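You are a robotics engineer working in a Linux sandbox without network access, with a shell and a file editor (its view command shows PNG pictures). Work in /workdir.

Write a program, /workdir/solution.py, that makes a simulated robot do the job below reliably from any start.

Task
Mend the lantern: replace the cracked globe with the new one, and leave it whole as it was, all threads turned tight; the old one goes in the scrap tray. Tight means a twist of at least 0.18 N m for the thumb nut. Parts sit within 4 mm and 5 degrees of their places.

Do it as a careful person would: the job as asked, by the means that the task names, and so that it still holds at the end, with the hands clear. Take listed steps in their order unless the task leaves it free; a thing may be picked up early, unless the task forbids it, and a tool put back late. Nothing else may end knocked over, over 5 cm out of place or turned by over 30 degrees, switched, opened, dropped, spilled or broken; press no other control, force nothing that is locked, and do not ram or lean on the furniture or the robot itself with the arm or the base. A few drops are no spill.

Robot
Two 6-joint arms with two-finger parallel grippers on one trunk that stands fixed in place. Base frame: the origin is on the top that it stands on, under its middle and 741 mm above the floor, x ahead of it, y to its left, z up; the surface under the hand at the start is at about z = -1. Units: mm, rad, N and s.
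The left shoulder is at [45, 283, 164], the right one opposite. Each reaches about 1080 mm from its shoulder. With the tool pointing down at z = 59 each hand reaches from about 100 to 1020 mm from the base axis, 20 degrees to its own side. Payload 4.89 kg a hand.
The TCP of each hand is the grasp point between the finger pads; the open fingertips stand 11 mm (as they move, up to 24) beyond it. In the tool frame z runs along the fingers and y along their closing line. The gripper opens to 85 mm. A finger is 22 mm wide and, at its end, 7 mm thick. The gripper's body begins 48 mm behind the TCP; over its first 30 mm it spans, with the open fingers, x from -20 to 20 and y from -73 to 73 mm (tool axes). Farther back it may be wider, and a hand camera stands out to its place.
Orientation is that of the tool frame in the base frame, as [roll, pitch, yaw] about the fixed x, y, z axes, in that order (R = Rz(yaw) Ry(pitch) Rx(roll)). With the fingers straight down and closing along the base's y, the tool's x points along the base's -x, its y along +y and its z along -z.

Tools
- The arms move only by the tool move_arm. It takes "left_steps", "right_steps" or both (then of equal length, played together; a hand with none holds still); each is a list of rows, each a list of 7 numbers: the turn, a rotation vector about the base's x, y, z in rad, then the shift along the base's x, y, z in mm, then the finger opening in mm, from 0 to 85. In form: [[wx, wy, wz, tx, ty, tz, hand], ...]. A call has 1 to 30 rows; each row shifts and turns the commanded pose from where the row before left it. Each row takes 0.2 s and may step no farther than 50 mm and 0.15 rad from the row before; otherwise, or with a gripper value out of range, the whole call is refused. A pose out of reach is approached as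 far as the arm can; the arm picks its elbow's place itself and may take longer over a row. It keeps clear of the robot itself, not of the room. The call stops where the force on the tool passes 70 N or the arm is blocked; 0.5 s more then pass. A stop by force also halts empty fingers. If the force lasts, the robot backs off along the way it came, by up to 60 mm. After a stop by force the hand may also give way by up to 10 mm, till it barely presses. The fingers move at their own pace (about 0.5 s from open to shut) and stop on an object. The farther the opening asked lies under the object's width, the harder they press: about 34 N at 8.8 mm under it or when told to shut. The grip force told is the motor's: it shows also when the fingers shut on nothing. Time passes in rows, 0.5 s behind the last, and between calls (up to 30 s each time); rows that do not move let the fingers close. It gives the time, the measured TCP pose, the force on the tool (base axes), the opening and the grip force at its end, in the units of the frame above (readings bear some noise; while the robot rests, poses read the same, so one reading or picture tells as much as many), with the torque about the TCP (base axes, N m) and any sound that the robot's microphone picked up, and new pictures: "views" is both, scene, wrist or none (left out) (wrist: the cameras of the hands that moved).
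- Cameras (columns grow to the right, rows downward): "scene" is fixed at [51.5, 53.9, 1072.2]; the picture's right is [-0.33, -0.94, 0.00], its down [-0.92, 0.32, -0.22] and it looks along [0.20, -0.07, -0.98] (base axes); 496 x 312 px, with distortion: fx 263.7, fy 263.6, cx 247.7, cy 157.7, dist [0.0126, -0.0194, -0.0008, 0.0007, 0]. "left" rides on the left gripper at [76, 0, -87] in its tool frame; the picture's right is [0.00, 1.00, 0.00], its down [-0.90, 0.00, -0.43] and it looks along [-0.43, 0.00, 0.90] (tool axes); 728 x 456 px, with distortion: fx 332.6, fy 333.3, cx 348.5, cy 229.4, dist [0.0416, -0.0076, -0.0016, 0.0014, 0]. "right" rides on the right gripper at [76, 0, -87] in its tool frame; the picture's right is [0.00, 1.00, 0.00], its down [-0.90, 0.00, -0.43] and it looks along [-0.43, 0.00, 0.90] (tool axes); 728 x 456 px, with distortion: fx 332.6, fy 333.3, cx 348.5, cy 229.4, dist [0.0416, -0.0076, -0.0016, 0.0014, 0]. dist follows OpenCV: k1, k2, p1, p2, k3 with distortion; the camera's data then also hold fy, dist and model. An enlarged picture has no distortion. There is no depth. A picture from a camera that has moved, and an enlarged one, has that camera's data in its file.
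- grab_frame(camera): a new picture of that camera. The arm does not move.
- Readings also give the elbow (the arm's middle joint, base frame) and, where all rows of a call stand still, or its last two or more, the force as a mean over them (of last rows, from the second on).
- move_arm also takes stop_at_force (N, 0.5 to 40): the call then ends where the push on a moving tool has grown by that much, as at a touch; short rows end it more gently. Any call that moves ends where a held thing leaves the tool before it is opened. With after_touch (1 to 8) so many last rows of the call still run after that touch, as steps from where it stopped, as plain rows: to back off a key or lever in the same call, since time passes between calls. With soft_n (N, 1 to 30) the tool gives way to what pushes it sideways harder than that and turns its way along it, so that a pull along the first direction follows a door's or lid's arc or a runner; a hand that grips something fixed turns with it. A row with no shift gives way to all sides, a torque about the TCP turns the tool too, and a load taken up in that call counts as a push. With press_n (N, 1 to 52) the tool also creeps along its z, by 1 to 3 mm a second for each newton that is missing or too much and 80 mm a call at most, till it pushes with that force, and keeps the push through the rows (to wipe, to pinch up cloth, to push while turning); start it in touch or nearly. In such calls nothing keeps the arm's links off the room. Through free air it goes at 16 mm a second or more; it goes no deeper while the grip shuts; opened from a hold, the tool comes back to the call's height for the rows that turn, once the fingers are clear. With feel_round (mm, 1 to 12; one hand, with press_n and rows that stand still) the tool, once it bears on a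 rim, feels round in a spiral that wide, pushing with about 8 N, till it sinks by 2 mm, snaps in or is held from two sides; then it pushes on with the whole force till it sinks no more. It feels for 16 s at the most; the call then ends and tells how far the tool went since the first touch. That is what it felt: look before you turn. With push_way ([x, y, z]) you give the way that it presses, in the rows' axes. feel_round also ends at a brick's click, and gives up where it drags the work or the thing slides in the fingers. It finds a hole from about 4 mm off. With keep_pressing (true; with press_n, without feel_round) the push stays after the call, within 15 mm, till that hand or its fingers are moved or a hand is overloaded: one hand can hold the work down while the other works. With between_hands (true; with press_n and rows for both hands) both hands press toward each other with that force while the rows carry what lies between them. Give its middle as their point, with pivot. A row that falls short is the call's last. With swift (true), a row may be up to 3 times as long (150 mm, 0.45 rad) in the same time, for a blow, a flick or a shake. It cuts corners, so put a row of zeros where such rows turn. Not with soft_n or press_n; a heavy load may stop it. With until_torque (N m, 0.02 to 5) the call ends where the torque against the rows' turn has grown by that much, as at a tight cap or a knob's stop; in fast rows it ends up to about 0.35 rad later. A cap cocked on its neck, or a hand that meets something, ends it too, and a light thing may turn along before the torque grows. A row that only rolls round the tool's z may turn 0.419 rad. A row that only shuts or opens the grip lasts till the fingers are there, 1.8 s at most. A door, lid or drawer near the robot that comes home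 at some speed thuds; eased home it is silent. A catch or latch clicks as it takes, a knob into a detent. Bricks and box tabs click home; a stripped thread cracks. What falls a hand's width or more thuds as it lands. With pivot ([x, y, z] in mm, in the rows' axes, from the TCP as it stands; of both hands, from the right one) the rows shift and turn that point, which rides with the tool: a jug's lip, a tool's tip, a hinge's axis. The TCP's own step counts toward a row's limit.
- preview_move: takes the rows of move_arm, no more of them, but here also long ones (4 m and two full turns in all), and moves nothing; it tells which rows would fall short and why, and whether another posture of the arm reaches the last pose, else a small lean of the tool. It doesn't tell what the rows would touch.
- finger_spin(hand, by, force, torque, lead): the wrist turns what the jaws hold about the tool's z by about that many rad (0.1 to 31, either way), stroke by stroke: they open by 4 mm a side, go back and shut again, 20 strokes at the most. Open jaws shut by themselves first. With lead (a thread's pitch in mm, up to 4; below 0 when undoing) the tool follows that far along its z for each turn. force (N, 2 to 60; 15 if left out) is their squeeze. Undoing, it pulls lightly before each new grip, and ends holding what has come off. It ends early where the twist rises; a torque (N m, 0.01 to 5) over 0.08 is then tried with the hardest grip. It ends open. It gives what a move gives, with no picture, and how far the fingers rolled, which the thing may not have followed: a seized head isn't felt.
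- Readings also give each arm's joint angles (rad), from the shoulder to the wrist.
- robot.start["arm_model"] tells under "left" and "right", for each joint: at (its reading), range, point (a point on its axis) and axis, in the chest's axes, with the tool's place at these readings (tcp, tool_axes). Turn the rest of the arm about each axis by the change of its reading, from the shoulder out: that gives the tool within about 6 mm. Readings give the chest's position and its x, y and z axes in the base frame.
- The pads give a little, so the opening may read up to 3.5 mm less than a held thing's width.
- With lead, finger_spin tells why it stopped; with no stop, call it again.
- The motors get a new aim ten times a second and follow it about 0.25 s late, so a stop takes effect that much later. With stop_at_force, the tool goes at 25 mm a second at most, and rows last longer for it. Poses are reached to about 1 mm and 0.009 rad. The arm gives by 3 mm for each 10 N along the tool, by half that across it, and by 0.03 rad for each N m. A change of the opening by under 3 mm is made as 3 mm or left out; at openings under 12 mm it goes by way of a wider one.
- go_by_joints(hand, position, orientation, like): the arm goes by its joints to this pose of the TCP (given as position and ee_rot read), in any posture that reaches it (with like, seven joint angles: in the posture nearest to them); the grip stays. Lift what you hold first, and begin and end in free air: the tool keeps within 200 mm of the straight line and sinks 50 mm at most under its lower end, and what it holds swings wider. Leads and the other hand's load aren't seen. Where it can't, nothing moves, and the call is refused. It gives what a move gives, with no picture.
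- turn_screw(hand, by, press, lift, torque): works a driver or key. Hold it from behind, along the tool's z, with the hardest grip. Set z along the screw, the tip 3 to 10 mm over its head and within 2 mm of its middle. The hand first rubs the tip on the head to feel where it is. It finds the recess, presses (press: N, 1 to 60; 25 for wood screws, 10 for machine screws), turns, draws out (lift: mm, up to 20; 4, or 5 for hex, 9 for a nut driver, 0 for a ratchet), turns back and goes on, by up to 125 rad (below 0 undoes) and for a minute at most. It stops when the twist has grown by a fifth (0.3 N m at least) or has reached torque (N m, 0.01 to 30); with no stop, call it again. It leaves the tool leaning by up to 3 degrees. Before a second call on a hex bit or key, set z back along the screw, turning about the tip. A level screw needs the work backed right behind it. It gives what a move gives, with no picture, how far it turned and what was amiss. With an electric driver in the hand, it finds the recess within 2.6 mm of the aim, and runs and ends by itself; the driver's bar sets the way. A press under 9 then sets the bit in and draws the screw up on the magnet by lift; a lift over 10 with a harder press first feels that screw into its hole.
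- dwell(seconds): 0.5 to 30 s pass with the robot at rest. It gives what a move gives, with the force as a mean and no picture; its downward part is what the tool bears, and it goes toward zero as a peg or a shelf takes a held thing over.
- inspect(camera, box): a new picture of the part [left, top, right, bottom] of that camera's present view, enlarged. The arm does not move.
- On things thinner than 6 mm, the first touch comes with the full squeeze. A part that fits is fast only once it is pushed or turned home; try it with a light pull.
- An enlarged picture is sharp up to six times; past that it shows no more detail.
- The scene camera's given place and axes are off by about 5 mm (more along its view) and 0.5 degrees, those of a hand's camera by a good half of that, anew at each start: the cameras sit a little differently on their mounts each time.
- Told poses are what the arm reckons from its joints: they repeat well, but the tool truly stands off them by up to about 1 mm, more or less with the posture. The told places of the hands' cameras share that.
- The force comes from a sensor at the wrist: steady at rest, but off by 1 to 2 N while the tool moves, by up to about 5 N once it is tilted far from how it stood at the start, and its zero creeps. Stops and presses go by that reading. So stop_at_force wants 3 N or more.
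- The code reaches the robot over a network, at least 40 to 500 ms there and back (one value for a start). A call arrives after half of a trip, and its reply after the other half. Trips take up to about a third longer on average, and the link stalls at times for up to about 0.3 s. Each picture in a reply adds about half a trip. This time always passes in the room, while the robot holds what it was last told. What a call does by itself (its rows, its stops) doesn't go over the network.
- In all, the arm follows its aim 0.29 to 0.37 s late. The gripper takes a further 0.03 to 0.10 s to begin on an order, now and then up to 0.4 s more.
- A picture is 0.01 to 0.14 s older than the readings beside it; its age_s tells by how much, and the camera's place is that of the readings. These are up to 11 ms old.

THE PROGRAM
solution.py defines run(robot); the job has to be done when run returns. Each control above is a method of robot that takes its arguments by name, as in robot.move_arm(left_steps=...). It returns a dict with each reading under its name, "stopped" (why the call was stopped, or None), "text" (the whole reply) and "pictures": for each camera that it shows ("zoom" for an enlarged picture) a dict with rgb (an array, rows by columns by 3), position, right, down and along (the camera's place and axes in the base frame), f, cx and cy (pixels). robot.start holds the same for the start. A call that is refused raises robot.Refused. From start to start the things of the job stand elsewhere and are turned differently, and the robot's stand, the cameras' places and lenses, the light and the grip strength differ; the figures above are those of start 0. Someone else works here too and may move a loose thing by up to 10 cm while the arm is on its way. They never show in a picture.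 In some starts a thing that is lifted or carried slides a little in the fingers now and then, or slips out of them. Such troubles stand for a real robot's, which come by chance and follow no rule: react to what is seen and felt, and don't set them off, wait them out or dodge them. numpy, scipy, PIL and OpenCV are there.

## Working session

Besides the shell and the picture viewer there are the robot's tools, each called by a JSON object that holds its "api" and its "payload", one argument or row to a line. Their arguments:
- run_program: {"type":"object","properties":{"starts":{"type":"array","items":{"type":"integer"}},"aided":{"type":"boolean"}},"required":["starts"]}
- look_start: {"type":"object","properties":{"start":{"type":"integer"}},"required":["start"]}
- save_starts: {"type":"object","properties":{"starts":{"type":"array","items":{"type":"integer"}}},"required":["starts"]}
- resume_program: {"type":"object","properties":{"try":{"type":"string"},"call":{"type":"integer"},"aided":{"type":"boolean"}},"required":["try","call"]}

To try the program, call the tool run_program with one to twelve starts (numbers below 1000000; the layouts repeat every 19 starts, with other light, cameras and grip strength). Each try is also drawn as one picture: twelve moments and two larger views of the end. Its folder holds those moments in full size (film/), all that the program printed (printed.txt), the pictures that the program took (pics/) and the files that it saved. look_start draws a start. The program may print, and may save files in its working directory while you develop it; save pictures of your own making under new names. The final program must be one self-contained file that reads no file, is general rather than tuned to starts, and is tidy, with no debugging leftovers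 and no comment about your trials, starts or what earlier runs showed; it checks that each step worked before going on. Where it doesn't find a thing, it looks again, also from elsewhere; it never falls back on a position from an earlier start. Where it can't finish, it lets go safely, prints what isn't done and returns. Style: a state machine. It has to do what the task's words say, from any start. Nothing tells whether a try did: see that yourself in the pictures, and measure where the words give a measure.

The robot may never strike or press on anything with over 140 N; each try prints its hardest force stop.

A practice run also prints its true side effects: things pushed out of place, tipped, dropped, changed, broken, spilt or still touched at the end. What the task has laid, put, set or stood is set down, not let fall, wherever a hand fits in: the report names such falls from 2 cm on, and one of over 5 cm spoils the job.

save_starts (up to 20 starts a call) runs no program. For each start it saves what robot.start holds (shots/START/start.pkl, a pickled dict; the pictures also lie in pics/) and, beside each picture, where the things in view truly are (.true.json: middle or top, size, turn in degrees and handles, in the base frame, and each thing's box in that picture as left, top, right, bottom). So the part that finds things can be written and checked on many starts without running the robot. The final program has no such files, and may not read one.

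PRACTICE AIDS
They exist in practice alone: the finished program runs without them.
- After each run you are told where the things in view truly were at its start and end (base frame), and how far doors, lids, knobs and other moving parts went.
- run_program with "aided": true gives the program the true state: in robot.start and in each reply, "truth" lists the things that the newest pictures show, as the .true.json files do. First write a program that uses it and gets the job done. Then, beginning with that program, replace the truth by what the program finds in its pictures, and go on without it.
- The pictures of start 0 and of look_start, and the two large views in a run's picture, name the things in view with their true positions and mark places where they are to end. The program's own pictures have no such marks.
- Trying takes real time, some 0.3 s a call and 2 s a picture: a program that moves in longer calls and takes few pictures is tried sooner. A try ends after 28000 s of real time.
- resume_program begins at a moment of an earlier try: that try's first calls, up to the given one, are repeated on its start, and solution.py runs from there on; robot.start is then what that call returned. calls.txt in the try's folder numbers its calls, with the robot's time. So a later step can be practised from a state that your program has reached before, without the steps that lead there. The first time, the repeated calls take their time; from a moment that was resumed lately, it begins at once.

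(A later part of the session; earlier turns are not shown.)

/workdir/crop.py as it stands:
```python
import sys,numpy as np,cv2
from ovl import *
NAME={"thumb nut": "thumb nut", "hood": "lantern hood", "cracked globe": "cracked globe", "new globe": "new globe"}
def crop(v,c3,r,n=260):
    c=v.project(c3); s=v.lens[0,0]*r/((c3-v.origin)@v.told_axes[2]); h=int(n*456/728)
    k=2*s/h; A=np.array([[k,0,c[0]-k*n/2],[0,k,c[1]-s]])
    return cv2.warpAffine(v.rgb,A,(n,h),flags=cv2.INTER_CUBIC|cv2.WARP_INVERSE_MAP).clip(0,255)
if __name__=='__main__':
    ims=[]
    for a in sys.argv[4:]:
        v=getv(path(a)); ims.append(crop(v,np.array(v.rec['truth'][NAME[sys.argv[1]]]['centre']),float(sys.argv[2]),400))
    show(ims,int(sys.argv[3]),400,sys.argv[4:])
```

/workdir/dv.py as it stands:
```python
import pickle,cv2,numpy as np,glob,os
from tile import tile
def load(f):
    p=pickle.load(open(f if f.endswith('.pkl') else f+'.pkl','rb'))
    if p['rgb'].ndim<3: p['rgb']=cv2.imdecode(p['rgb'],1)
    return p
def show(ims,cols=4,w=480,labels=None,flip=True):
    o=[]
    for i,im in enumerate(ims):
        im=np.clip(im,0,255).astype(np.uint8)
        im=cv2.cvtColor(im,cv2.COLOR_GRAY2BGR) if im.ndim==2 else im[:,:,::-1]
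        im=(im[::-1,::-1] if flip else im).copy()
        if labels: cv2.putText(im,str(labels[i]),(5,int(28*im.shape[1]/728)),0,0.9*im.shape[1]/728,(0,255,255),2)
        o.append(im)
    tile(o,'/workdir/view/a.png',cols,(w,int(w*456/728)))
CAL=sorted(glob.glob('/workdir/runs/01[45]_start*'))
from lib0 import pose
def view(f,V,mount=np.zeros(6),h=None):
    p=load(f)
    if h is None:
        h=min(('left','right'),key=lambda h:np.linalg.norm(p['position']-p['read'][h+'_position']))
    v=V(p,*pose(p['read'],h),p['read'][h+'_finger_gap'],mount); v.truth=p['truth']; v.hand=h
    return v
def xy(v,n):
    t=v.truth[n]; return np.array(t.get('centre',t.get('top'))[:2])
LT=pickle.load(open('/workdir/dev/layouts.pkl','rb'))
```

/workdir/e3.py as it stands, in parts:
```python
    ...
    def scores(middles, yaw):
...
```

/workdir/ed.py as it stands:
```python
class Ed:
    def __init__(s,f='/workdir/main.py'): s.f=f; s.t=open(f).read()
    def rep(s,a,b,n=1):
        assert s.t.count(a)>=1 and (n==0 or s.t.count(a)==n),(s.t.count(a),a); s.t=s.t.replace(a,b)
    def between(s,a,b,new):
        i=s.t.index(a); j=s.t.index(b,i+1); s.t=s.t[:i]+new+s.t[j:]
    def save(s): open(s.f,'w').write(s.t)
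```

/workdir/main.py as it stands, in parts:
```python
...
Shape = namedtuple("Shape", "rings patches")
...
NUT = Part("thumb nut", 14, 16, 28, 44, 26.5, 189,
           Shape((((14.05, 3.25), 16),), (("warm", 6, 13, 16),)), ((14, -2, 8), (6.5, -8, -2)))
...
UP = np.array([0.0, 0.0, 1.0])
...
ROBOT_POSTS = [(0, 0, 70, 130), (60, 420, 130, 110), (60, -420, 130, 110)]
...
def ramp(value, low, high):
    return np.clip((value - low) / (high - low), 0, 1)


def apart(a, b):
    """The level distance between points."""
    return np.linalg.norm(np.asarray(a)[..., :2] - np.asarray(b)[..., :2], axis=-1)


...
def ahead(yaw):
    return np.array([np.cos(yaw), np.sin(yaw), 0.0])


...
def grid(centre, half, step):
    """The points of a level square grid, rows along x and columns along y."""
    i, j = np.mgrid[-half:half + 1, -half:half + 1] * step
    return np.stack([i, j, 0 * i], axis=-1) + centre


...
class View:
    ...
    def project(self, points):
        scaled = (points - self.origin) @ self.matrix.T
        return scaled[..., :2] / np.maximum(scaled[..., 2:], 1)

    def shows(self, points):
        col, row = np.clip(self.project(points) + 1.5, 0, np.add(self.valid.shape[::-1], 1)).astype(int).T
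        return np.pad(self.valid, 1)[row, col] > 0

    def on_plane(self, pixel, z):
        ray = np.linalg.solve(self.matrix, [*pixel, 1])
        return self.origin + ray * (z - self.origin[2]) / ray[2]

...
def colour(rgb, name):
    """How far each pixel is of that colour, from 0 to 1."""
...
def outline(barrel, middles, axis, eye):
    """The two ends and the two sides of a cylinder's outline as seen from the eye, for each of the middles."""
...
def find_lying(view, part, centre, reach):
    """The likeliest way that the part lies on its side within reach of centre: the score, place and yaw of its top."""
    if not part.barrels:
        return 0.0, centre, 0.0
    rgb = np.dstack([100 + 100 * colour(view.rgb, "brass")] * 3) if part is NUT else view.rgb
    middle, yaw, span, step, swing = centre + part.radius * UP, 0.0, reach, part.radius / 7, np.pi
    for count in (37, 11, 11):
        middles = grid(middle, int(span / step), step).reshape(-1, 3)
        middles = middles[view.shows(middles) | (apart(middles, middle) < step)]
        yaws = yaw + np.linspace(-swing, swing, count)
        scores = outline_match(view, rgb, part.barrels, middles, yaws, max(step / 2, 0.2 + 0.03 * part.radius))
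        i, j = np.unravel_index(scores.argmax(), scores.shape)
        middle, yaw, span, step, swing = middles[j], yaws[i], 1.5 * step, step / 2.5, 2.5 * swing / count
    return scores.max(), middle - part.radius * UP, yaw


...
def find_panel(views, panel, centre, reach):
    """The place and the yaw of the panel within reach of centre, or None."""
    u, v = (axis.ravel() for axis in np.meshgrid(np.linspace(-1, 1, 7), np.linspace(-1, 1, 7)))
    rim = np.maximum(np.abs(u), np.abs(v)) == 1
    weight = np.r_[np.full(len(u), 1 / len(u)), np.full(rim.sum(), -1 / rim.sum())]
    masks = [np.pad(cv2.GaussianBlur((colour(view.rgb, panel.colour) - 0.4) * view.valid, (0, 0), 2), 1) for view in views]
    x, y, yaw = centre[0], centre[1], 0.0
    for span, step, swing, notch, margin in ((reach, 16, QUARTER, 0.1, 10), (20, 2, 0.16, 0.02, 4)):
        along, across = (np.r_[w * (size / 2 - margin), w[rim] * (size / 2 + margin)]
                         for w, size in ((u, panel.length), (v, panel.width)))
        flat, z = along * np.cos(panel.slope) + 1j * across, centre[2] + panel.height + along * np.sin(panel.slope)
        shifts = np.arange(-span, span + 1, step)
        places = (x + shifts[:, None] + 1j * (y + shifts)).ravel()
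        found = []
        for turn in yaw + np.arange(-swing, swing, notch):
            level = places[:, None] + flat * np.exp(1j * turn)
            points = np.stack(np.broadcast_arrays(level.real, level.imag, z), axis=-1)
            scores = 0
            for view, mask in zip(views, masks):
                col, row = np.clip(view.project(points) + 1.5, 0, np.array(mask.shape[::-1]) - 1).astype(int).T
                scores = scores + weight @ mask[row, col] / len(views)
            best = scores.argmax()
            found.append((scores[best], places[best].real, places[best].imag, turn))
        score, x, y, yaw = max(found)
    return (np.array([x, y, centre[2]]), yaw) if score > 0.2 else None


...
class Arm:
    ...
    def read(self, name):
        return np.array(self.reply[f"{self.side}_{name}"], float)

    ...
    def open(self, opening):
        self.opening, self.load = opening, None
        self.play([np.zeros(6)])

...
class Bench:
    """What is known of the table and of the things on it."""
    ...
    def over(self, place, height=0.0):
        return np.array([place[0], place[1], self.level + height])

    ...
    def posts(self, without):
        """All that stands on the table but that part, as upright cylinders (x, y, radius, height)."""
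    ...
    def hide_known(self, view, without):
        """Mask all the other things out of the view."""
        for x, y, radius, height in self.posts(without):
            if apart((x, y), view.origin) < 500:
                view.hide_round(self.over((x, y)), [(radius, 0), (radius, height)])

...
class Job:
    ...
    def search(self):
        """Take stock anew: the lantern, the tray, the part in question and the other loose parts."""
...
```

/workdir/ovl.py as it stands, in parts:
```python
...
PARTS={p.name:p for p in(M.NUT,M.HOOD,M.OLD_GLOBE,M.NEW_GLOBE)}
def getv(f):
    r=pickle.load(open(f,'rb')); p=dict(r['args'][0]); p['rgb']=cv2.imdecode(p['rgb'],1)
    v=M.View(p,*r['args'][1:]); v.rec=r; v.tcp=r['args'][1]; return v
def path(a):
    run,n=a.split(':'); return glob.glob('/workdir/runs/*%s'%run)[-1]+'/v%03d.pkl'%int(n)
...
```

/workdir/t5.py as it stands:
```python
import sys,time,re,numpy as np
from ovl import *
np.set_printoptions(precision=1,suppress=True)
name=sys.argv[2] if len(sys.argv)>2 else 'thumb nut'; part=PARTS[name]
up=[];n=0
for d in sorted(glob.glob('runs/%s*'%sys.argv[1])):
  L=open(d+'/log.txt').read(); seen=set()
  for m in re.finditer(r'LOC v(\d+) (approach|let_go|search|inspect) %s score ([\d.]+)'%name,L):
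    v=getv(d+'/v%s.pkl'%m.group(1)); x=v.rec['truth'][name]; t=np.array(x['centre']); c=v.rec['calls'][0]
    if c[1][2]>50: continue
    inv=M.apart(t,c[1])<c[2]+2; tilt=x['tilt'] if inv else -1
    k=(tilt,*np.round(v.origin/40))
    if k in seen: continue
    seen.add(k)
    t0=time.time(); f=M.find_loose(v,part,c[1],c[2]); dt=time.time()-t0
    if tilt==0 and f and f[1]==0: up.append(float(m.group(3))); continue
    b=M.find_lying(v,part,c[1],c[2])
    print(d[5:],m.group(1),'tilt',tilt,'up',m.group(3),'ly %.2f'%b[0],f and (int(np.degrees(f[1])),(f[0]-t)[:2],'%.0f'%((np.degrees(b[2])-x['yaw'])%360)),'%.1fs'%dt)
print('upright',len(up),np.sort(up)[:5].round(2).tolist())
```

```bash
cd /workdir && cat > t7.py <<'EOF'
import sys,numpy as np,cv2
from crop import *
np.set_printoptions(precision=1,suppress=True)
ims=[]; part=PARTS[sys.argv[1]]
for a in sys.argv[2:]:
    v=getv(path(a)); x=v.rec['truth'][part.name]; t=np.array(x['centre']); c=v.rec['calls'][0]
    s,p,yaw=M.find_lying(v,part,c[1],c[2]); print(a,'%.2f'%s,(p-t)[:2],'%.0f'%((np.degrees(yaw)-x['yaw'])%360))
    if part is M.NUT: v.rgb=v.rgb*0.6+M.colour(v.rgb,'brass')[...,None]*[0,0,150]; v.rgb=v.rgb.astype(np.float32)
    for b in part.barrels:
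        for line in M.outline(b,(p+part.radius*M.UP)[None],M.ahead(yaw),v.origin):
            cv2.polylines(v.rgb,[np.round(v.project(line[0])*16).astype(np.int32)],False,(0,255,0),1,shift=4)
    ims.append(crop(v,t,part.radius*1.9,400))
show(ims,6,400,sys.argv[2:])
EOF
python3 t7.py "thumb nut" 020_start39:{31,32,37,38,57,60,169} 020_start41:{31,32} 020_start7:{37,43,51,125,126,131,134,142}
```

```text
020_start39:31 0.50 [1.3 0.7] 89
020_start39:32 0.52 [0.8 1.1] 90
020_start39:37 0.53 [0.8 1.4] 90
020_start39:38 0.43 [1.1 1.3] 89
020_start39:57 0.31 [4.5 4.1] 192
020_start39:60 0.50 [0.8 0.8] 89
020_start39:169 0.50 [0.9 0.9] 92
020_start41:31 0.51 [-0.7  0.9] 270
020_start41:32 0.48 [-0.7  0.7] 270
020_start7:37 0.48 [1.  0.8] 269
020_start7:43 0.47 [-0.2  1.1] 269
020_start7:51 0.43 [1.2 0.9] 269
020_start7:125 0.45 [0.8 0.7] 268
020_start7:126 0.52 [-0.4  1.3] 270
020_start7:131 0.51 [-0.7  0.9] 269
020_start7:134 0.39 [0.8 0.7] 267
020_start7:142 0.46 [0.4 0.9] 270
```

View /workdir/view/a.png

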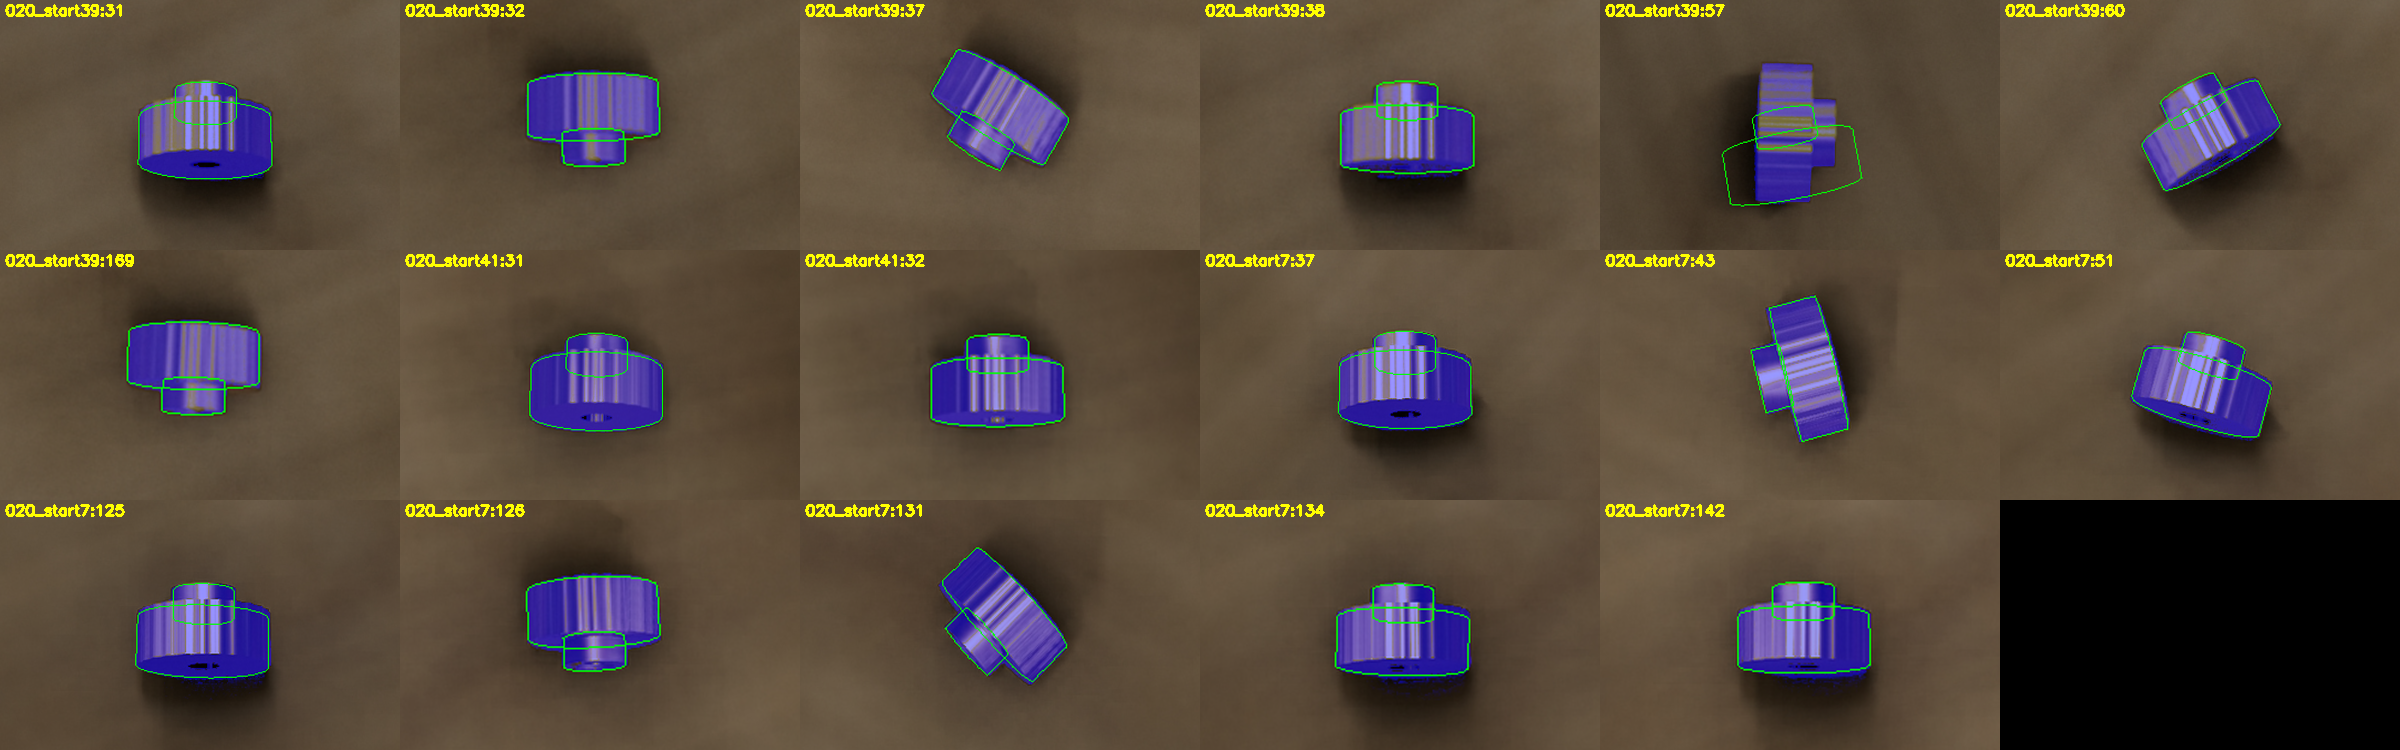

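```bash
cd /workdir && python3 - <<'EOF'
import glob,re,numpy as np
from ovl import *
o=[]
for d in sorted(glob.glob('/workdir/runs/01[678]*')):
    try: L=open(d+'/log.txt').read()
    except: continue
    m=re.search(r'LOC v(\d+) let_go thumb nut score',L)
    if m:
        v=getv(d+'/v%s.pkl'%m.group(1)); r,g,b=np.moveaxis(np.log(v.rgb+8),-1,0)
        o.append((round(float(np.median(2*g-r-b)),2),round(float(np.percentile(2*g-r-b,85)),2),round(float(np.median(r-b)),2)))
print(o)
EOF
python3 - <<'EOF'
import sys; sys.path.insert(0,'/workdir')
from ed import Ed
e=Ed()
e.rep("((14, -2, 8), (6.5, -8, -2))","((14, -3, 8), (6.5, -8, -3))")
e.rep("np.maximum(ramp(r - b, 0.7, 1.0) * ramp(g - b, 0.35, 0.55), ramp(g, 5.3, 5.45) * ramp(g - b, 0.05, 0.15))",
      "np.maximum(ramp(g - b, 0.4, 0.5), ramp(g, 5.3, 5.4)) * ramp(r - g, -0.12, -0.04)")
e.save()
EOF
cd /workdir; python3 t7.py "thumb nut" 020_start39:{31,32,37,38,57,60,169} 020_start41:{31,32} 020_start7:{37,43,51,125,126,131,134,142}
```

```text
[(0.09, 0.12, 0.43), (0.1, 0.12, 0.39), (0.04, 0.09, 0.43), (0.07, 0.1, 0.4), (0.09, 0.11, 0.45), (0.09, 0.1, 0.38), (0.07, 0.1, 0.44), (0.09, 0.11, 0.41), (0.09, 0.12, 0.47), (0.08, 0.11, 0.41), (0.09, 0.11, 0.44), (0.09, 0.11, 0.42), (0.06, 0.08, 0.31), (0.07, 0.1, 0.41), (0.09, 0.12, 0.43), (0.08, 0.1, 0.39), (0.09, 0.11, 0.39), (0.08, 0.1, 0.43), (0.08, 0.1, 0.41), (0.08, 0.11, 0.46), (0.12, 0.15, 0.42), (0.1, 0.12, 0.4), (0.09, 0.11, 0.44), (0.08, 0.11, 0.42)]
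020_start39:31 0.53 [1.3 0.7] 89
020_start39:32 0.56 [1.1 1.1] 91
020_start39:37 0.64 [1.1 1.1] 89
020_start39:38 0.51 [1.2 0.9] 89
020_start39:57 0.48 [1.3 1.5] 89
020_start39:60 0.59 [1.1 0.5] 90
020_start39:169 0.54 [0.9 0.6] 89
020_start41:31 0.59 [-1.   0.9] 271
020_start41:32 0.59 [-1.   0.7] 270
020_start7:37 0.54 [1.  0.8] 269
020_start7:43 0.53 [0.2 0.8] 269
020_start7:51 0.58 [1.7 0.6] 268
020_start7:125 0.51 [0.5 0.7] 270
020_start7:126 0.56 [-0.2  1.3] 269
020_start7:131 0.62 [-0.7  0.9] 270
020_start7:134 0.50 [0.8 0.7] 268
020_start7:142 0.49 [0.4 0.9] 270
```

View /workdir/view/a.png

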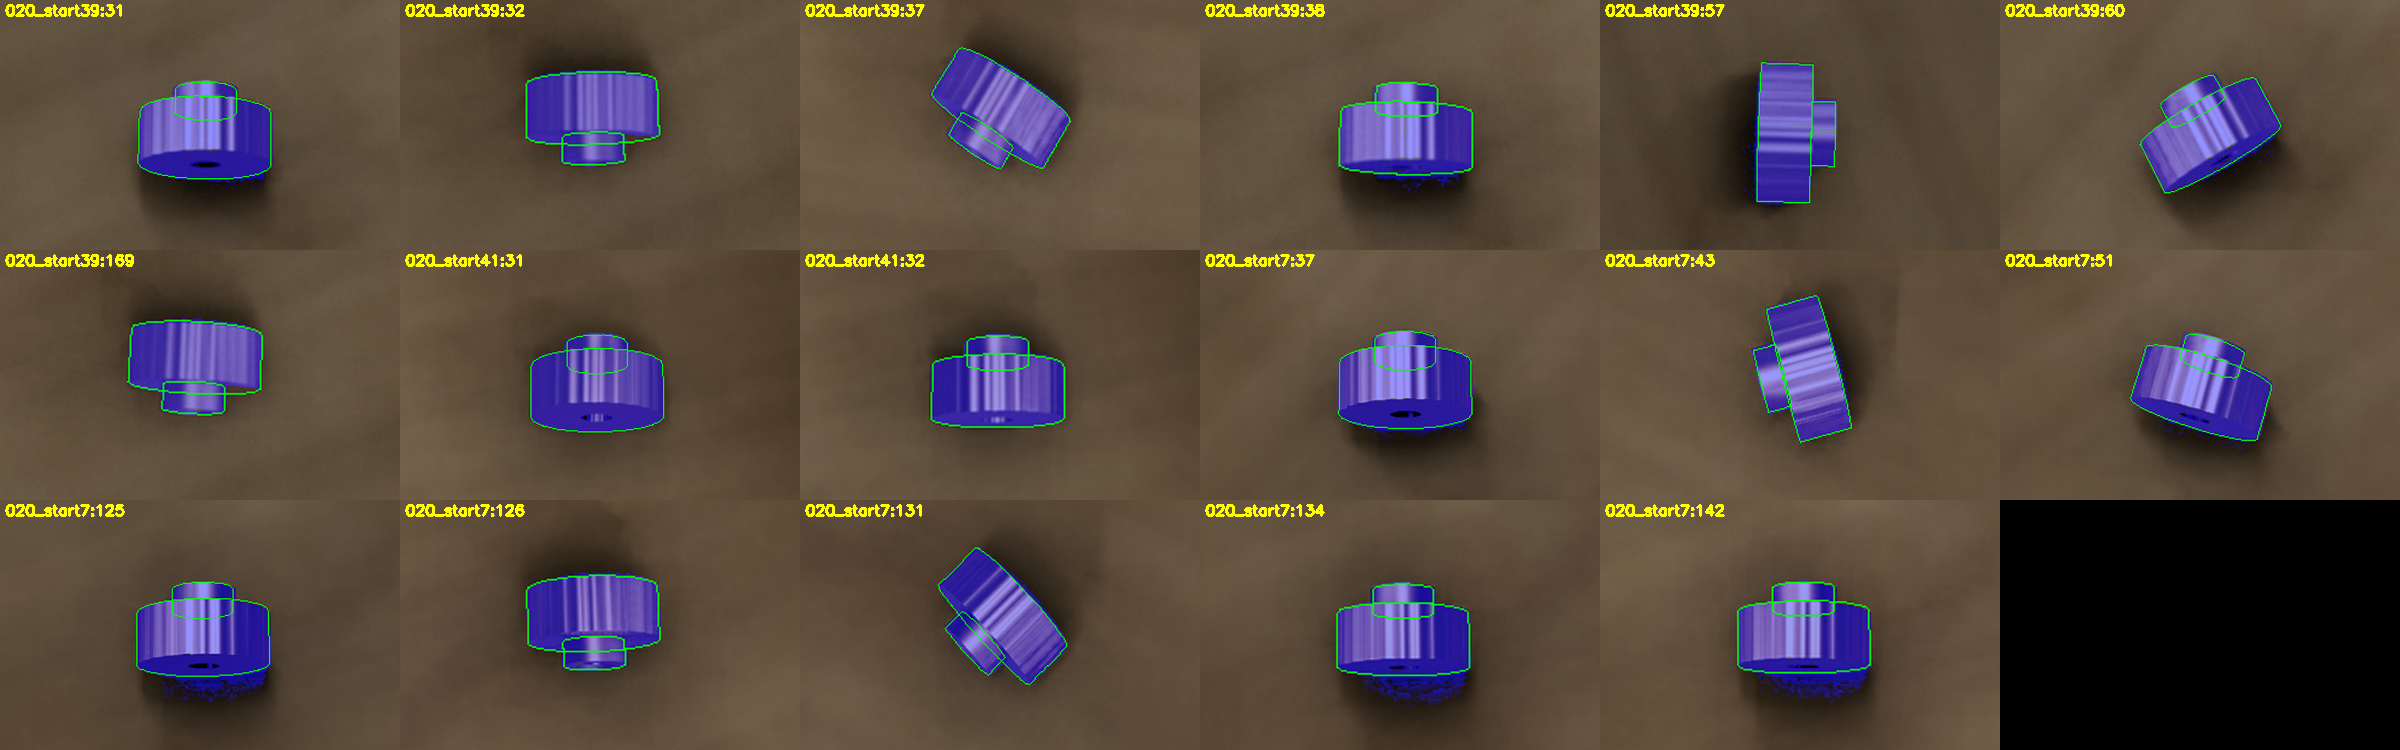

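```bash
cd /workdir && python3 - <<'EOF'
from ed import Ed
e=Ed()
e.rep("ramp(g - b, 0.4, 0.5)","ramp(g - b, 0.45, 0.55)")
e.rep('''    rgb = np.dstack([100 + 100 * colour(view.rgb, "brass")] * 3) if part is NUT else view.rgb
''','''    # The nut's knurl is full of edges, so only its silhouette counts; that shows three quarters of its outlines.
    rgb, share = (np.dstack([100 + 100 * colour(view.rgb, "brass")] * 3), 0.75) if part is NUT else (view.rgb, 1)
''')
e.rep("return scores.max(), middle - part.radius * UP, yaw","return scores.max() / share, middle - part.radius * UP, yaw")
e.save()
EOF
python3 t5.py "02[01]" | grep -v "tilt 180"; python3 t5.py "018" "new globe";  python3 t5.py "020" "cracked globe"
cat > t8.py <<'EOF'
# wide searches
import sys,time,re,numpy as np
from ovl import *
np.set_printoptions(precision=1,suppress=True)
for d in sorted(glob.glob('runs/%s*'%sys.argv[1])):
  n=0
  for f in sorted(glob.glob(d+'/v*.pkl')):
    r=pickle.load(open(f,'rb'))
    if r['state']!='search' or r['args'][0]['f']>900: continue
    for name in ('thumb nut','new globe','cracked globe'):
        x=r['truth'].get(name)
        if x and x['tilt']==90:
            v=getv(f); t=np.array(x['centre']); c=np.r_[v.tcp[:2],r['level']]
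            if M.apart(t,c)<250 and v.shows(t[None])[0] and n<8:
                n+=1; t0=time.time(); s,p,yaw=M.find_lying(v,PARTS[name],c,260)
                print(f[5:],name,'%.2f'%s,(p-t)[:2],'%.1fs'%(time.time()-t0))
EOF
python3 t8.py 020; python3 t8.py 018
```

```text
020_start39 031 tilt 90 up 0.37 ly 0.73 (90, array([1.3, 0.7]), '89') 0.2s
020_start39 032 tilt 90 up 0.35 ly 0.76 (90, array([1.1, 1.1]), '90') 0.5s
020_start39 037 tilt 90 up 0.35 ly 0.83 (90, array([1.1, 1.1]), '89') 0.2s
020_start39 038 tilt 90 up 0.37 ly 0.68 (90, array([1.2, 0.9]), '89') 0.5s
020_start39 057 tilt 90 up 0.33 ly 0.63 (90, array([1.3, 1.5]), '89') 0.1s
020_start39 060 tilt 90 up 0.34 ly 0.81 (90, array([1.1, 0.5]), '90') 0.1s
020_start39 072 tilt -1 up 0.19 ly 0.25 None 0.1s
020_start39 160 tilt 90 up 0.42 ly 0.88 (90, array([0.9, 1.1]), '90') 0.2s
020_start39 169 tilt 90 up 0.35 ly 0.73 (90, array([0.9, 0.6]), '89') 0.4s
020_start41 031 tilt 90 up 0.36 ly 0.82 (90, array([-1. ,  0.9]), '271') 0.2s
020_start41 032 tilt 90 up 0.38 ly 0.81 (90, array([-1. ,  0.7]), '270') 0.5s
020_start41 068 tilt -1 up 0.05 ly 0.11 None 0.2s
020_start7 037 tilt 90 up 0.38 ly 0.79 (90, array([1. , 0.8]), '269') 0.2s
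020_start7 038 tilt 90 up 0.34 ly 0.78 (90, array([0.7, 1.8]), '270') 0.5s
020_start7 043 tilt 90 up 0.39 ly 0.76 (90, array([0.2, 0.8]), '269') 0.2s
020_start7 045 tilt -1 up 0.24 ly 0.17 None 0.1s
020_start7 048 tilt 90 up 0.39 ly 0.83 (90, array([0.7, 2.4]), '269') 0.1s
020_start7 051 tilt 90 up 0.34 ly 0.79 (90, array([1.4, 0.6]), '270') 0.1s
020_start7 119 tilt -1 up 0.16 ly 0.33 None 0.1s
020_start7 123 tilt 90 up 0.41 ly 0.74 (90, array([0. , 1.3]), '271') 0.2s
020_start7 125 tilt 90 up 0.39 ly 0.67 (90, array([0.8, 0.7]), '270') 0.2s
020_start7 126 tilt 90 up 0.35 ly 0.76 (90, array([-0.2,  1.3]), '269') 0.5s
020_start7 131 tilt 90 up 0.36 ly 0.86 (90, array([-0.7,  0.9]), '270') 0.2s
020_start7 134 tilt 90 up 0.44 ly 0.69 (90, array([0.8, 0.7]), '268') 0.5s
020_start7 139 tilt 90 up 0.43 ly 0.87 (90, array([-0.3,  0.7]), '271') 0.2s
020_start7 142 tilt 90 up 0.42 ly 0.71 (90, array([0.7, 1.2]), '269') 0.5s
020_start7 149 tilt 178 up 0.94 ly 0.38 (180, array([ 1. , -0.6]), '183') 0.0s
020_start7 192 tilt 178 up 0.94 ly 0.35 (180, array([ 0. , -0.3]), '264') 0.0s
021_start39 035 tilt -1 up 0.12 ly 0.00 None 0.2s
021_start41 035 tilt -1 up 0.12 ly 0.00 None 0.2s
upright 22 [0.68, 0.73, 0.76, 0.78, 0.8]
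018_start18 044 tilt -1 up 0.02 ly 0.14 None 0.1s
018_start18 048 tilt -1 up 0.19 ly 0.31 None 0.1s
018_start18 050 tilt 90 up 0.21 ly 0.86 (90, array([ 0.6, -1.3]), '270') 0.1s
018_start18 054 tilt 90 up 0.16 ly 0.97 (90, array([0.5, 0.7]), '271') 0.1s
018_start18 056 tilt -1 up 0.15 ly 0.25 None 0.1s
018_start18 058 tilt -1 up 0.17 ly 0.95 (90, array([0.8, 0.7]), '270') 0.1s
018_start18 061 tilt -1 up 0.29 ly 0.39 None 0.1s
018_start18 062 tilt -1 up 0.37 ly 0.43 None 0.2s
018_start18 069 tilt -1 up 0.03 ly 0.27 None 0.1s
018_start18 073 tilt -1 up 0.15 ly 0.32 None 0.1s
018_start44 045 tilt -1 up 0.02 ly 0.21 None 0.1s
018_start44 049 tilt -1 up 0.18 ly 0.56 None 0.1s
018_start44 051 tilt -1 up 0.15 ly 0.82 (90, array([-0.7,  0.5]), '90') 0.1s
018_start44 053 tilt -1 up 0.14 ly 0.39 None 0.1s
018_start44 055 tilt 90 up 0.15 ly 0.66 (90, array([-0.5,  0.9]), '90') 0.1s
018_start44 059 tilt -1 up 0.13 ly 0.36 None 0.1s
018_start44 067 tilt -1 up 0.14 ly 0.14 None 0.1s
018_start44 069 tilt -1 up 0.30 ly 0.49 None 0.1s
018_start44 070 tilt -1 up 0.33 ly 0.46 None 0.2s
018_start44 077 tilt -1 up 0.03 ly 0.29 None 0.1s
018_start44 084 tilt -1 up 0.29 ly 0.42 None 0.1s
upright 14 [0.76, 0.76, 0.76, 0.77, 0.77]
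020_start41 043 tilt 90 up 0.20 ly 0.89 (90, array([-1.1,  0.2]), '271') 0.1s
020_start41 044 tilt 90 up 0.18 ly 0.84 (90, array([-1.4,  1.6]), '91') 0.1s
020_start7 156 tilt -1 up 0.68 ly 0.51 (0, array([ 16.5, 164.3]), '38') 0.0s
020_start7 158 tilt -1 up 0.66 ly 0.42 (0, array([ 16.3, 164.7]), '41') 0.0s
020_start7 193 tilt -1 up 0.71 ly 0.63 (0, array([ 11.9, 168.9]), '217') 0.0s
upright 5 [0.66, 0.66, 0.67, 0.68, 0.74]
020_start39/v033.pkl thumb nut 0.70 [193.8 150.7] 12.9s
020_start39/v039.pkl thumb nut 0.73 [1.  1.3] 13.5s
020_start39/v044.pkl thumb nut 0.73 [189.6 165.5] 11.9s
020_start39/v048.pkl thumb nut 0.73 [199.  151.8] 13.7s
020_start39/v053.pkl thumb nut 0.69 [190.1 166.4] 11.3s
020_start39/v056.pkl thumb nut 0.47 [155.7  80.8] 11.0s
020_start39/v059.pkl thumb nut 0.53 [183.1 172.5] 11.1s
020_start39/v062.pkl thumb nut 0.73 [194.1 150.7] 13.7s
020_start7/v039.pkl thumb nut 0.80 [182.9 202.8] 13.3s
020_start7/v044.pkl thumb nut 0.82 [217.6 -76.3] 10.9s
020_start7/v047.pkl thumb nut 0.76 [0.7 2.2] 11.0s
020_start7/v050.pkl thumb nut 0.64 [1.9 0.3] 11.1s
020_start7/v053.pkl thumb nut 0.80 [186.3 200.5] 13.5s
020_start7/v058.pkl thumb nut 0.79 [217.3 -75.8] 11.2s
020_start7/v061.pkl thumb nut 0.63 [238.  162.6] 11.3s
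020_start7/v064.pkl thumb nut 0.67 [1.7 0.9] 11.3s
018_start18/v045.pkl new globe 1.00 [-0.4 -0.3] 2.4s
018_start18/v047.pkl new globe 0.92 [1.6 1.4] 2.3s
018_start18/v049.pkl new globe 0.92 [ 1.  -1.4] 2.7s
018_start18/v051.pkl new globe 0.90 [-0.   0.6] 2.4s
018_start18/v053.pkl new globe 1.00 [0.2 1.1] 1.4s
018_start18/v055.pkl new globe 0.96 [0.3 2.3] 2.4s
018_start18/v057.pkl new globe 0.94 [0.6 1.2] 1.3s
018_start44/v039.pkl new globe 0.76 [-48.4 317.2] 3.2s
018_start44/v046.pkl new globe 0.53 [221.  49.] 2.6s
018_start44/v048.pkl new globe 0.52 [215.5 -12.6] 2.5s
018_start44/v050.pkl new globe 0.66 [-55.8 314. ] 2.6s
018_start44/v052.pkl new globe 0.49 [-45.4 258.8] 2.5s
018_start44/v054.pkl new globe 0.54 [ 225.2 -144.4] 2.5s
018_start44/v058.pkl new globe 0.37 [-250.1 -230.8] 2.4s
018_start44/v071.pkl new globe 0.78 [-49.1 317.2] 3.2s
```

```bash
cd /workdir && python3 - <<'EOF'
from ed import Ed
e=Ed()
e.between("    # The nut's knurl is full","        yaws = yaw + np.linspace(-swing, swing, count)", '''    rgb, likely, share = view.rgb, 1, 1
    if part is NUT:
        # Its knurl is full of edges, so only its silhouette counts, which shows three quarters of its outlines.
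        likely = colour(view.rgb, "brass")
        rgb, share = np.dstack([100 + 100 * likely] * 3), 0.75
    middle, yaw, span, step, swing = centre + part.radius * UP, 0.0, reach, part.radius / 7, np.pi
    for count in (37, 11, 11):
        middles = grid(middle, int(span / step), step).reshape(-1, 3)
        middles = middles[(view.at(likely * view.valid, middles) > 0) | (apart(middles, middle) < 5 * step)]
''')
e.between("    def shows(self, points):","    def on_plane", '''    def at(self, image, points):
        """The values of an image of this view's size where the points show, 0 outside."""
        col, row = np.clip(self.project(points) + 1.5, 0, np.add(image.shape[::-1], 1)).astype(int).T
        return np.pad(image, 1)[row, col]

''')
e.rep("    masks = [np.pad(cv2.GaussianBlur((colour(view.rgb, panel.colour) - 0.4) * view.valid, (0, 0), 2), 1) for view in views]",
      "    masks = [cv2.GaussianBlur((colour(view.rgb, panel.colour) - 0.4) * view.valid, (0, 0), 2) for view in views]")
e.between("            scores = 0\n            for view, mask","            best = scores.argmax()", '''            scores = np.mean([weight @ view.at(mask, points) for view, mask in zip(views, masks)], axis=0)
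''')
e.save()
EOF
grep -n "shows(" main.py
cat >> ovl.py <<'EOF'
NAME={"thumb nut": "thumb nut", "hood": "lantern hood", "cracked globe": "cracked globe", "new globe": "new globe"}
def bench_of(r):
    b=M.Bench(); T=r['truth']; b.level=r['level']; b.lantern=b.over(T['hire lantern']['centre']); b.stack=[PARTS[n] for n in r['stack']]
    b.loose={p:b.over(T[NAME[n]]['centre']) for n,p in PARTS.items() if p not in b.stack}
    t=T['scrap tray inside']; b.tray=b.over(t['top']),np.radians(t['yaw'])
    t=T['lantern leaflet']; b.leaflet=b.over(t['centre']),np.radians(t['yaw']+90)
    return b
EOF
cat > t8.py <<'EOF'
# wide searches
import sys,time,re,numpy as np
from ovl import *
np.set_printoptions(precision=1,suppress=True)
ims=[];lab=[]
for d in sorted(glob.glob('runs/%s*'%sys.argv[1])):
  n=0
  for f in sorted(glob.glob(d+'/v*.pkl')):
    r=pickle.load(open(f,'rb'))
    if r['state']!='search' or r['args'][0]['f']>900: continue
    for name in ('thumb nut','new globe','cracked globe'):
        x=r['truth'].get(name)
        if x and x['tilt']==90:
            v=getv(f); t=np.array(x['centre']); c=np.r_[v.tcp[:2],r['level']]
            if M.apart(t,c)<250 and v.at(v.valid,t[None])[0] and n<8:
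                n+=1; t0=time.time(); bench_of(r).hide_known(v,PARTS[name]); s,p,yaw=M.find_lying(v,PARTS[name],c,260)
                print(f[5:],name,'%.2f'%s,(p-t)[:2],'%.1fs'%(time.time()-t0))
                if M.apart(p,t)>5: im=v.rgb*(0.5+0.5*v.valid[...,None]); cv2.circle(im,tuple(v.project(p+PARTS[name].radius*M.UP).astype(int)),8,(255,0,255),2); ims.append(im); lab.append(f[5:-4])
if ims: show(ims,3,640,lab)
EOF
python3 t8.py "0[12][80]_start[1-9]" 2>&1 | tail -40
```

```text
018_start18/v045.pkl new globe 1.00 [-0.4 -0.3] 1.9s
018_start18/v047.pkl new globe 0.92 [1.6 1.4] 2.2s
018_start18/v049.pkl new globe 0.92 [ 1.  -1.4] 2.2s
018_start18/v051.pkl new globe 0.90 [-0.   0.6] 2.1s
018_start18/v053.pkl new globe 1.00 [0.2 1.1] 1.3s
018_start18/v055.pkl new globe 0.96 [0.3 2.3] 2.1s
018_start18/v057.pkl new globe 0.94 [0.6 1.2] 1.1s
018_start44/v039.pkl new globe 0.70 [-321.1  178.8] 2.6s
018_start44/v046.pkl new globe 0.77 [-1.3 -0.2] 1.6s
018_start44/v048.pkl new globe 0.78 [-1.1  1.9] 1.6s
018_start44/v050.pkl new globe 0.86 [-0.4  0.2] 2.1s
018_start44/v052.pkl new globe 0.74 [-2.1  0.6] 1.8s
018_start44/v054.pkl new globe 0.77 [-0.2  0.5] 1.8s
018_start44/v058.pkl new globe 0.42 [-216.6 -286.6] 2.2s
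018_start44/v071.pkl new globe 0.67 [-321.9  179.5] 2.7s
020_start39/v033.pkl thumb nut 0.71 [1.3 1. ] 0.3s
020_start39/v039.pkl thumb nut 0.73 [1.  1.3] 0.3s
020_start39/v044.pkl thumb nut 0.68 [0.8 0.2] 0.4s
020_start39/v048.pkl thumb nut 0.72 [1.7 1.3] 0.3s
020_start39/v053.pkl thumb nut 0.70 [0.6 0.1] 0.4s
020_start39/v056.pkl thumb nut 0.44 [ 207.6 -237.9] 0.3s
020_start39/v059.pkl thumb nut 0.53 [1.6 0.2] 0.3s
020_start39/v062.pkl thumb nut 0.72 [1.3 0.7] 0.4s
020_start7/v039.pkl thumb nut 0.66 [-0.5  0.7] 0.4s
020_start7/v044.pkl thumb nut 0.58 [-0.1  0.5] 0.4s
020_start7/v047.pkl thumb nut 0.76 [0.7 2.2] 0.4s
020_start7/v050.pkl thumb nut 0.64 [1.9 0.3] 0.3s
020_start7/v053.pkl thumb nut 0.65 [-0.4  0.6] 0.4s
020_start7/v058.pkl thumb nut 0.58 [0.1 0.4] 0.4s
020_start7/v061.pkl thumb nut 0.78 [0.8 2.3] 0.4s
020_start7/v064.pkl thumb nut 0.67 [1.7 0.9] 0.3s
```

View /workdir/view/a.png

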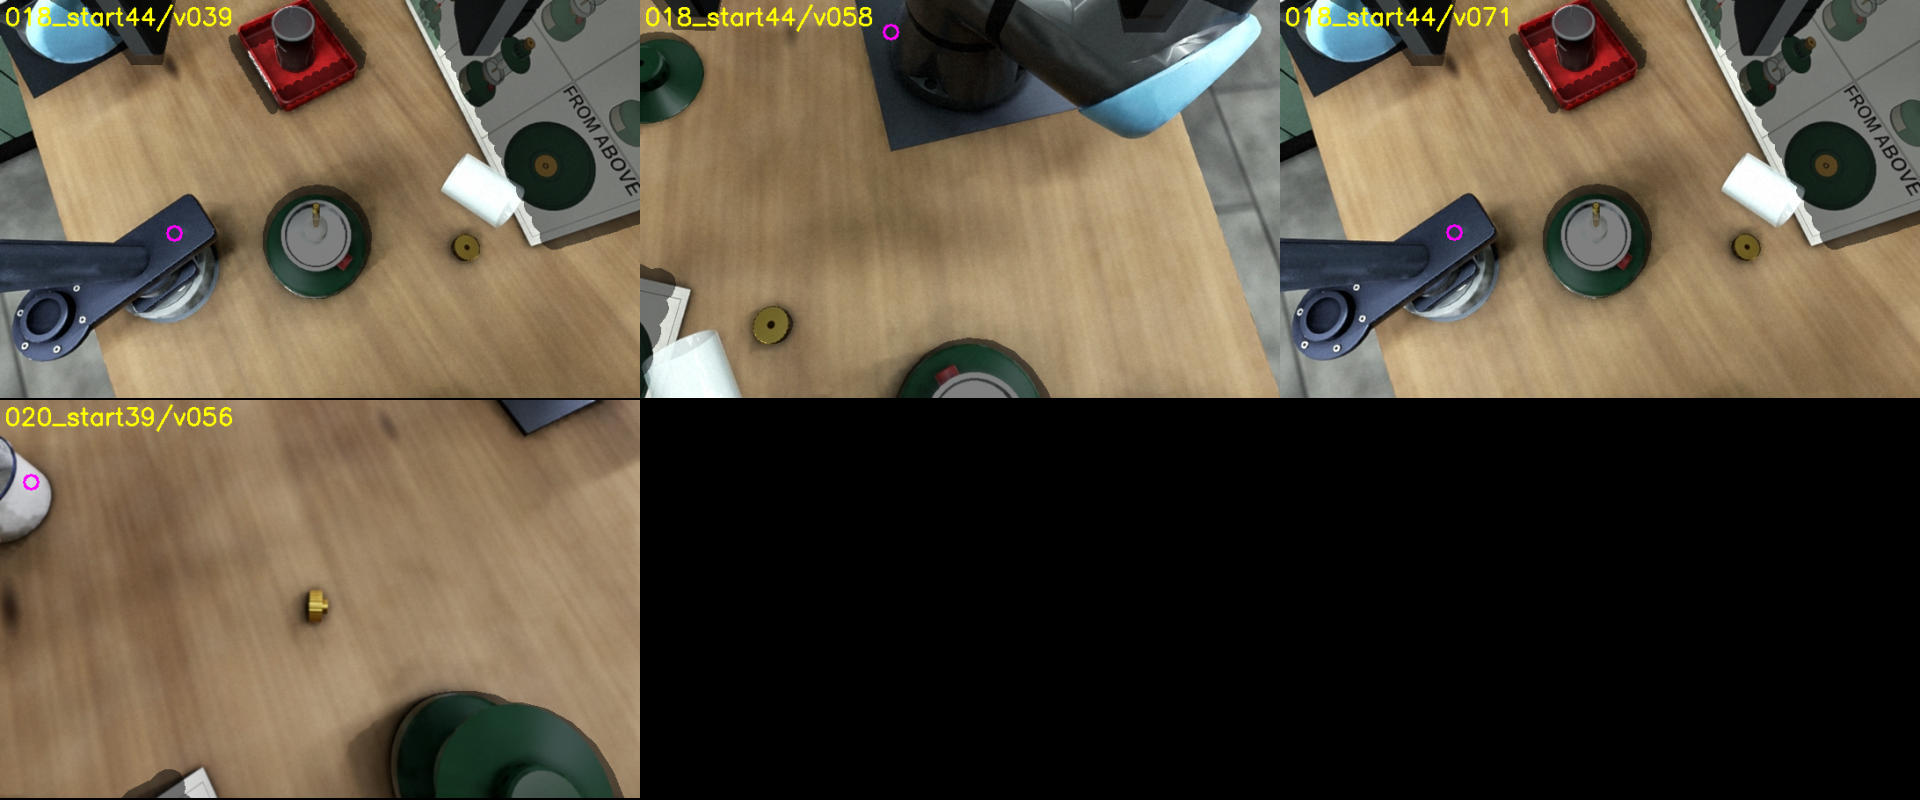

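```bash
cd /workdir && python3 - <<'EOF'
from ed import Ed
e=Ed()
e.between("# width: across the jaws;", "GLOBES = ", '''# width: across the jaws; opening: of the jaws round it; grip: the TCP over its foot; seat: its foot over the table
# when it is on the lantern; barrels: its cylinders if it can lie on its side (radius, from, to; from its middle).
Part = namedtuple("Part", "name colour radius height width opening grip seat shape barrels")

NUT = Part("thumb nut", "brass", 14, 16, 28, 44, 26.5, 189,
           Shape((((14.05, 3.25), 16),), (("warm", 6, 13, 16),)), ((14, -3, 8), (6.5, -8, -3)))
HOOD = Part("hood", "green", 50, 34, 42, 62, 40, 155,
            Shape((((50,), 1), ((19,), 34)), (("green", 25, 48, 5),)), ())
OLD_GLOBE = Part("cracked globe", "soot", 28.5, 75, 57, 85, 78.5, 80,
                 Shape((((28, 25.3), 75), ((28.3,), 0)), (("glass", 25, 29, 75),)), ((28.5, -37.5, 37.5),))
NEW_GLOBE = OLD_GLOBE._replace(name="new globe", colour="glass")
''')
e.between("    if not part.barrels:","        yaws = yaw + np.linspace(-swing, swing, count)", '''    tint = colour(view.rgb, part.colour)
    # The nut's knurl is full of edges, so only its silhouette counts, which shows three quarters of its outlines.
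    rgb, share = (np.dstack([100 + 100 * tint] * 3), 0.75) if part is NUT else (view.rgb, 1)
    middle, yaw, span, step, swing = centre + part.radius * UP, 0.0, reach, part.radius / 7, np.pi
    for count in (37, 11, 11):
        middles = grid(middle, int(span / step), step).reshape(-1, 3)
        middles = middles[view.at(maximum_filter(tint, 9) * view.valid, middles) > 0.5]
        if not (len(middles) and part.barrels):
            return 0.0, centre, 0.0
''')
e.rep('''    if name == "glass":''','''    if name == "soot":
        return ramp(r, 4.9, 4.5)
    if name == "glass":''')
e.rep("for x, y, radius, height in self.posts(without):\n            if apart((x, y), view.origin)","for x, y, radius, height in (*self.posts(without), *ROBOT_POSTS):\n            if apart((x, y), view.origin)")
e.save()
EOF
python3 t8.py "0[12][80]_start[1-9]" 2>&1 | tail -40;  python3 t5.py "018" "new globe" | grep -v None;  python3 t5.py "020" "cracked globe"; python3 t5.py "020" | grep -c "(90"; python3 t7.py "cracked globe" 020_start41:43 020_start41:44
```

```text
018_start18/v045.pkl new globe 0.71 [-0.4 -0.3] 0.2s
018_start18/v047.pkl new globe 0.65 [0.9 0.7] 0.2s
018_start18/v049.pkl new globe 0.61 [ 1.  -1.4] 0.3s
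018_start18/v051.pkl new globe 0.60 [-0.   0.6] 0.2s
018_start18/v053.pkl new globe 0.67 [0.1 1.1] 0.2s
018_start18/v055.pkl new globe 0.65 [0.3 1.6] 0.3s
018_start18/v057.pkl new globe 0.68 [0.6 0.9] 0.2s
018_start44/v039.pkl new globe 0.74 [-1.9 -1.2] 0.3s
018_start44/v046.pkl new globe 0.77 [-1.3 -0.2] 0.3s
018_start44/v048.pkl new globe 0.78 [-1.1  1.9] 0.3s
018_start44/v050.pkl new globe 0.86 [-0.4  0.2] 0.3s
018_start44/v052.pkl new globe 0.74 [-2.1  0.6] 0.3s
018_start44/v054.pkl new globe 0.77 [-0.2  0.5] 0.2s
018_start44/v058.pkl new globe 0.38 [-0.6  1.5] 0.3s
018_start44/v071.pkl new globe 0.73 [-2.  -0.3] 0.3s
020_start39/v033.pkl thumb nut 0.71 [1.3 1. ] 0.4s
020_start39/v039.pkl thumb nut 0.73 [1.  1.3] 0.4s
020_start39/v044.pkl thumb nut 0.68 [0.8 0.2] 0.4s
020_start39/v048.pkl thumb nut 0.72 [1.7 1.3] 0.3s
020_start39/v053.pkl thumb nut 0.70 [0.6 0.1] 0.5s
020_start39/v056.pkl thumb nut 0.44 [ 207.6 -237.9] 0.3s
020_start39/v059.pkl thumb nut 0.53 [1.6 0.2] 0.4s
020_start39/v062.pkl thumb nut 0.72 [1.3 0.7] 0.6s
020_start7/v039.pkl thumb nut 0.66 [-0.5  0.7] 0.7s
020_start7/v044.pkl thumb nut 0.58 [-0.1  0.5] 0.7s
020_start7/v047.pkl thumb nut 0.76 [0.7 2.2] 0.6s
020_start7/v050.pkl thumb nut 0.64 [1.9 0.3] 0.5s
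020_start7/v053.pkl thumb nut 0.65 [-0.4  0.6] 0.6s
020_start7/v058.pkl thumb nut 0.58 [0.1 0.4] 0.7s
020_start7/v061.pkl thumb nut 0.78 [0.8 2.3] 0.6s
020_start7/v064.pkl thumb nut 0.67 [1.7 0.9] 0.5s
018_start18 050 tilt 90 up 0.21 ly 0.86 (90, array([ 0.6, -1.3]), '270') 0.1s
018_start18 054 tilt 90 up 0.16 ly 0.97 (90, array([0.5, 0.7]), '271') 0.1s
018_start18 058 tilt -1 up 0.17 ly 0.95 (90, array([0.8, 0.7]), '270') 0.1s
018_start44 051 tilt -1 up 0.15 ly 0.82 (90, array([-0.7,  0.5]), '90') 0.1s
018_start44 055 tilt 90 up 0.15 ly 0.66 (90, array([-0.5,  0.9]), '90') 0.1s
upright 14 [0.76, 0.76, 0.76, 0.77, 0.77]
020_start41 043 tilt 90 up 0.20 ly 0.89 (90, array([-1.1,  0.2]), '271') 0.1s
020_start41 044 tilt 90 up 0.18 ly 0.85 (90, array([-1.4,  1.7]), '271') 0.1s
020_start7 156 tilt -1 up 0.68 ly 0.51 (0, array([ 16.5, 164.3]), '38') 0.0s
020_start7 158 tilt -1 up 0.66 ly 0.42 (0, array([ 16.3, 164.7]), '41') 0.0s
020_start7 193 tilt -1 up 0.71 ly 0.60 (0, array([ 11.9, 168.9]), '221') 0.0s
upright 5 [0.66, 0.66, 0.67, 0.68, 0.74]
21
020_start41:43 0.89 [-1.1  0.2] 271
020_start41:44 0.85 [-1.4  1.7] 271
```

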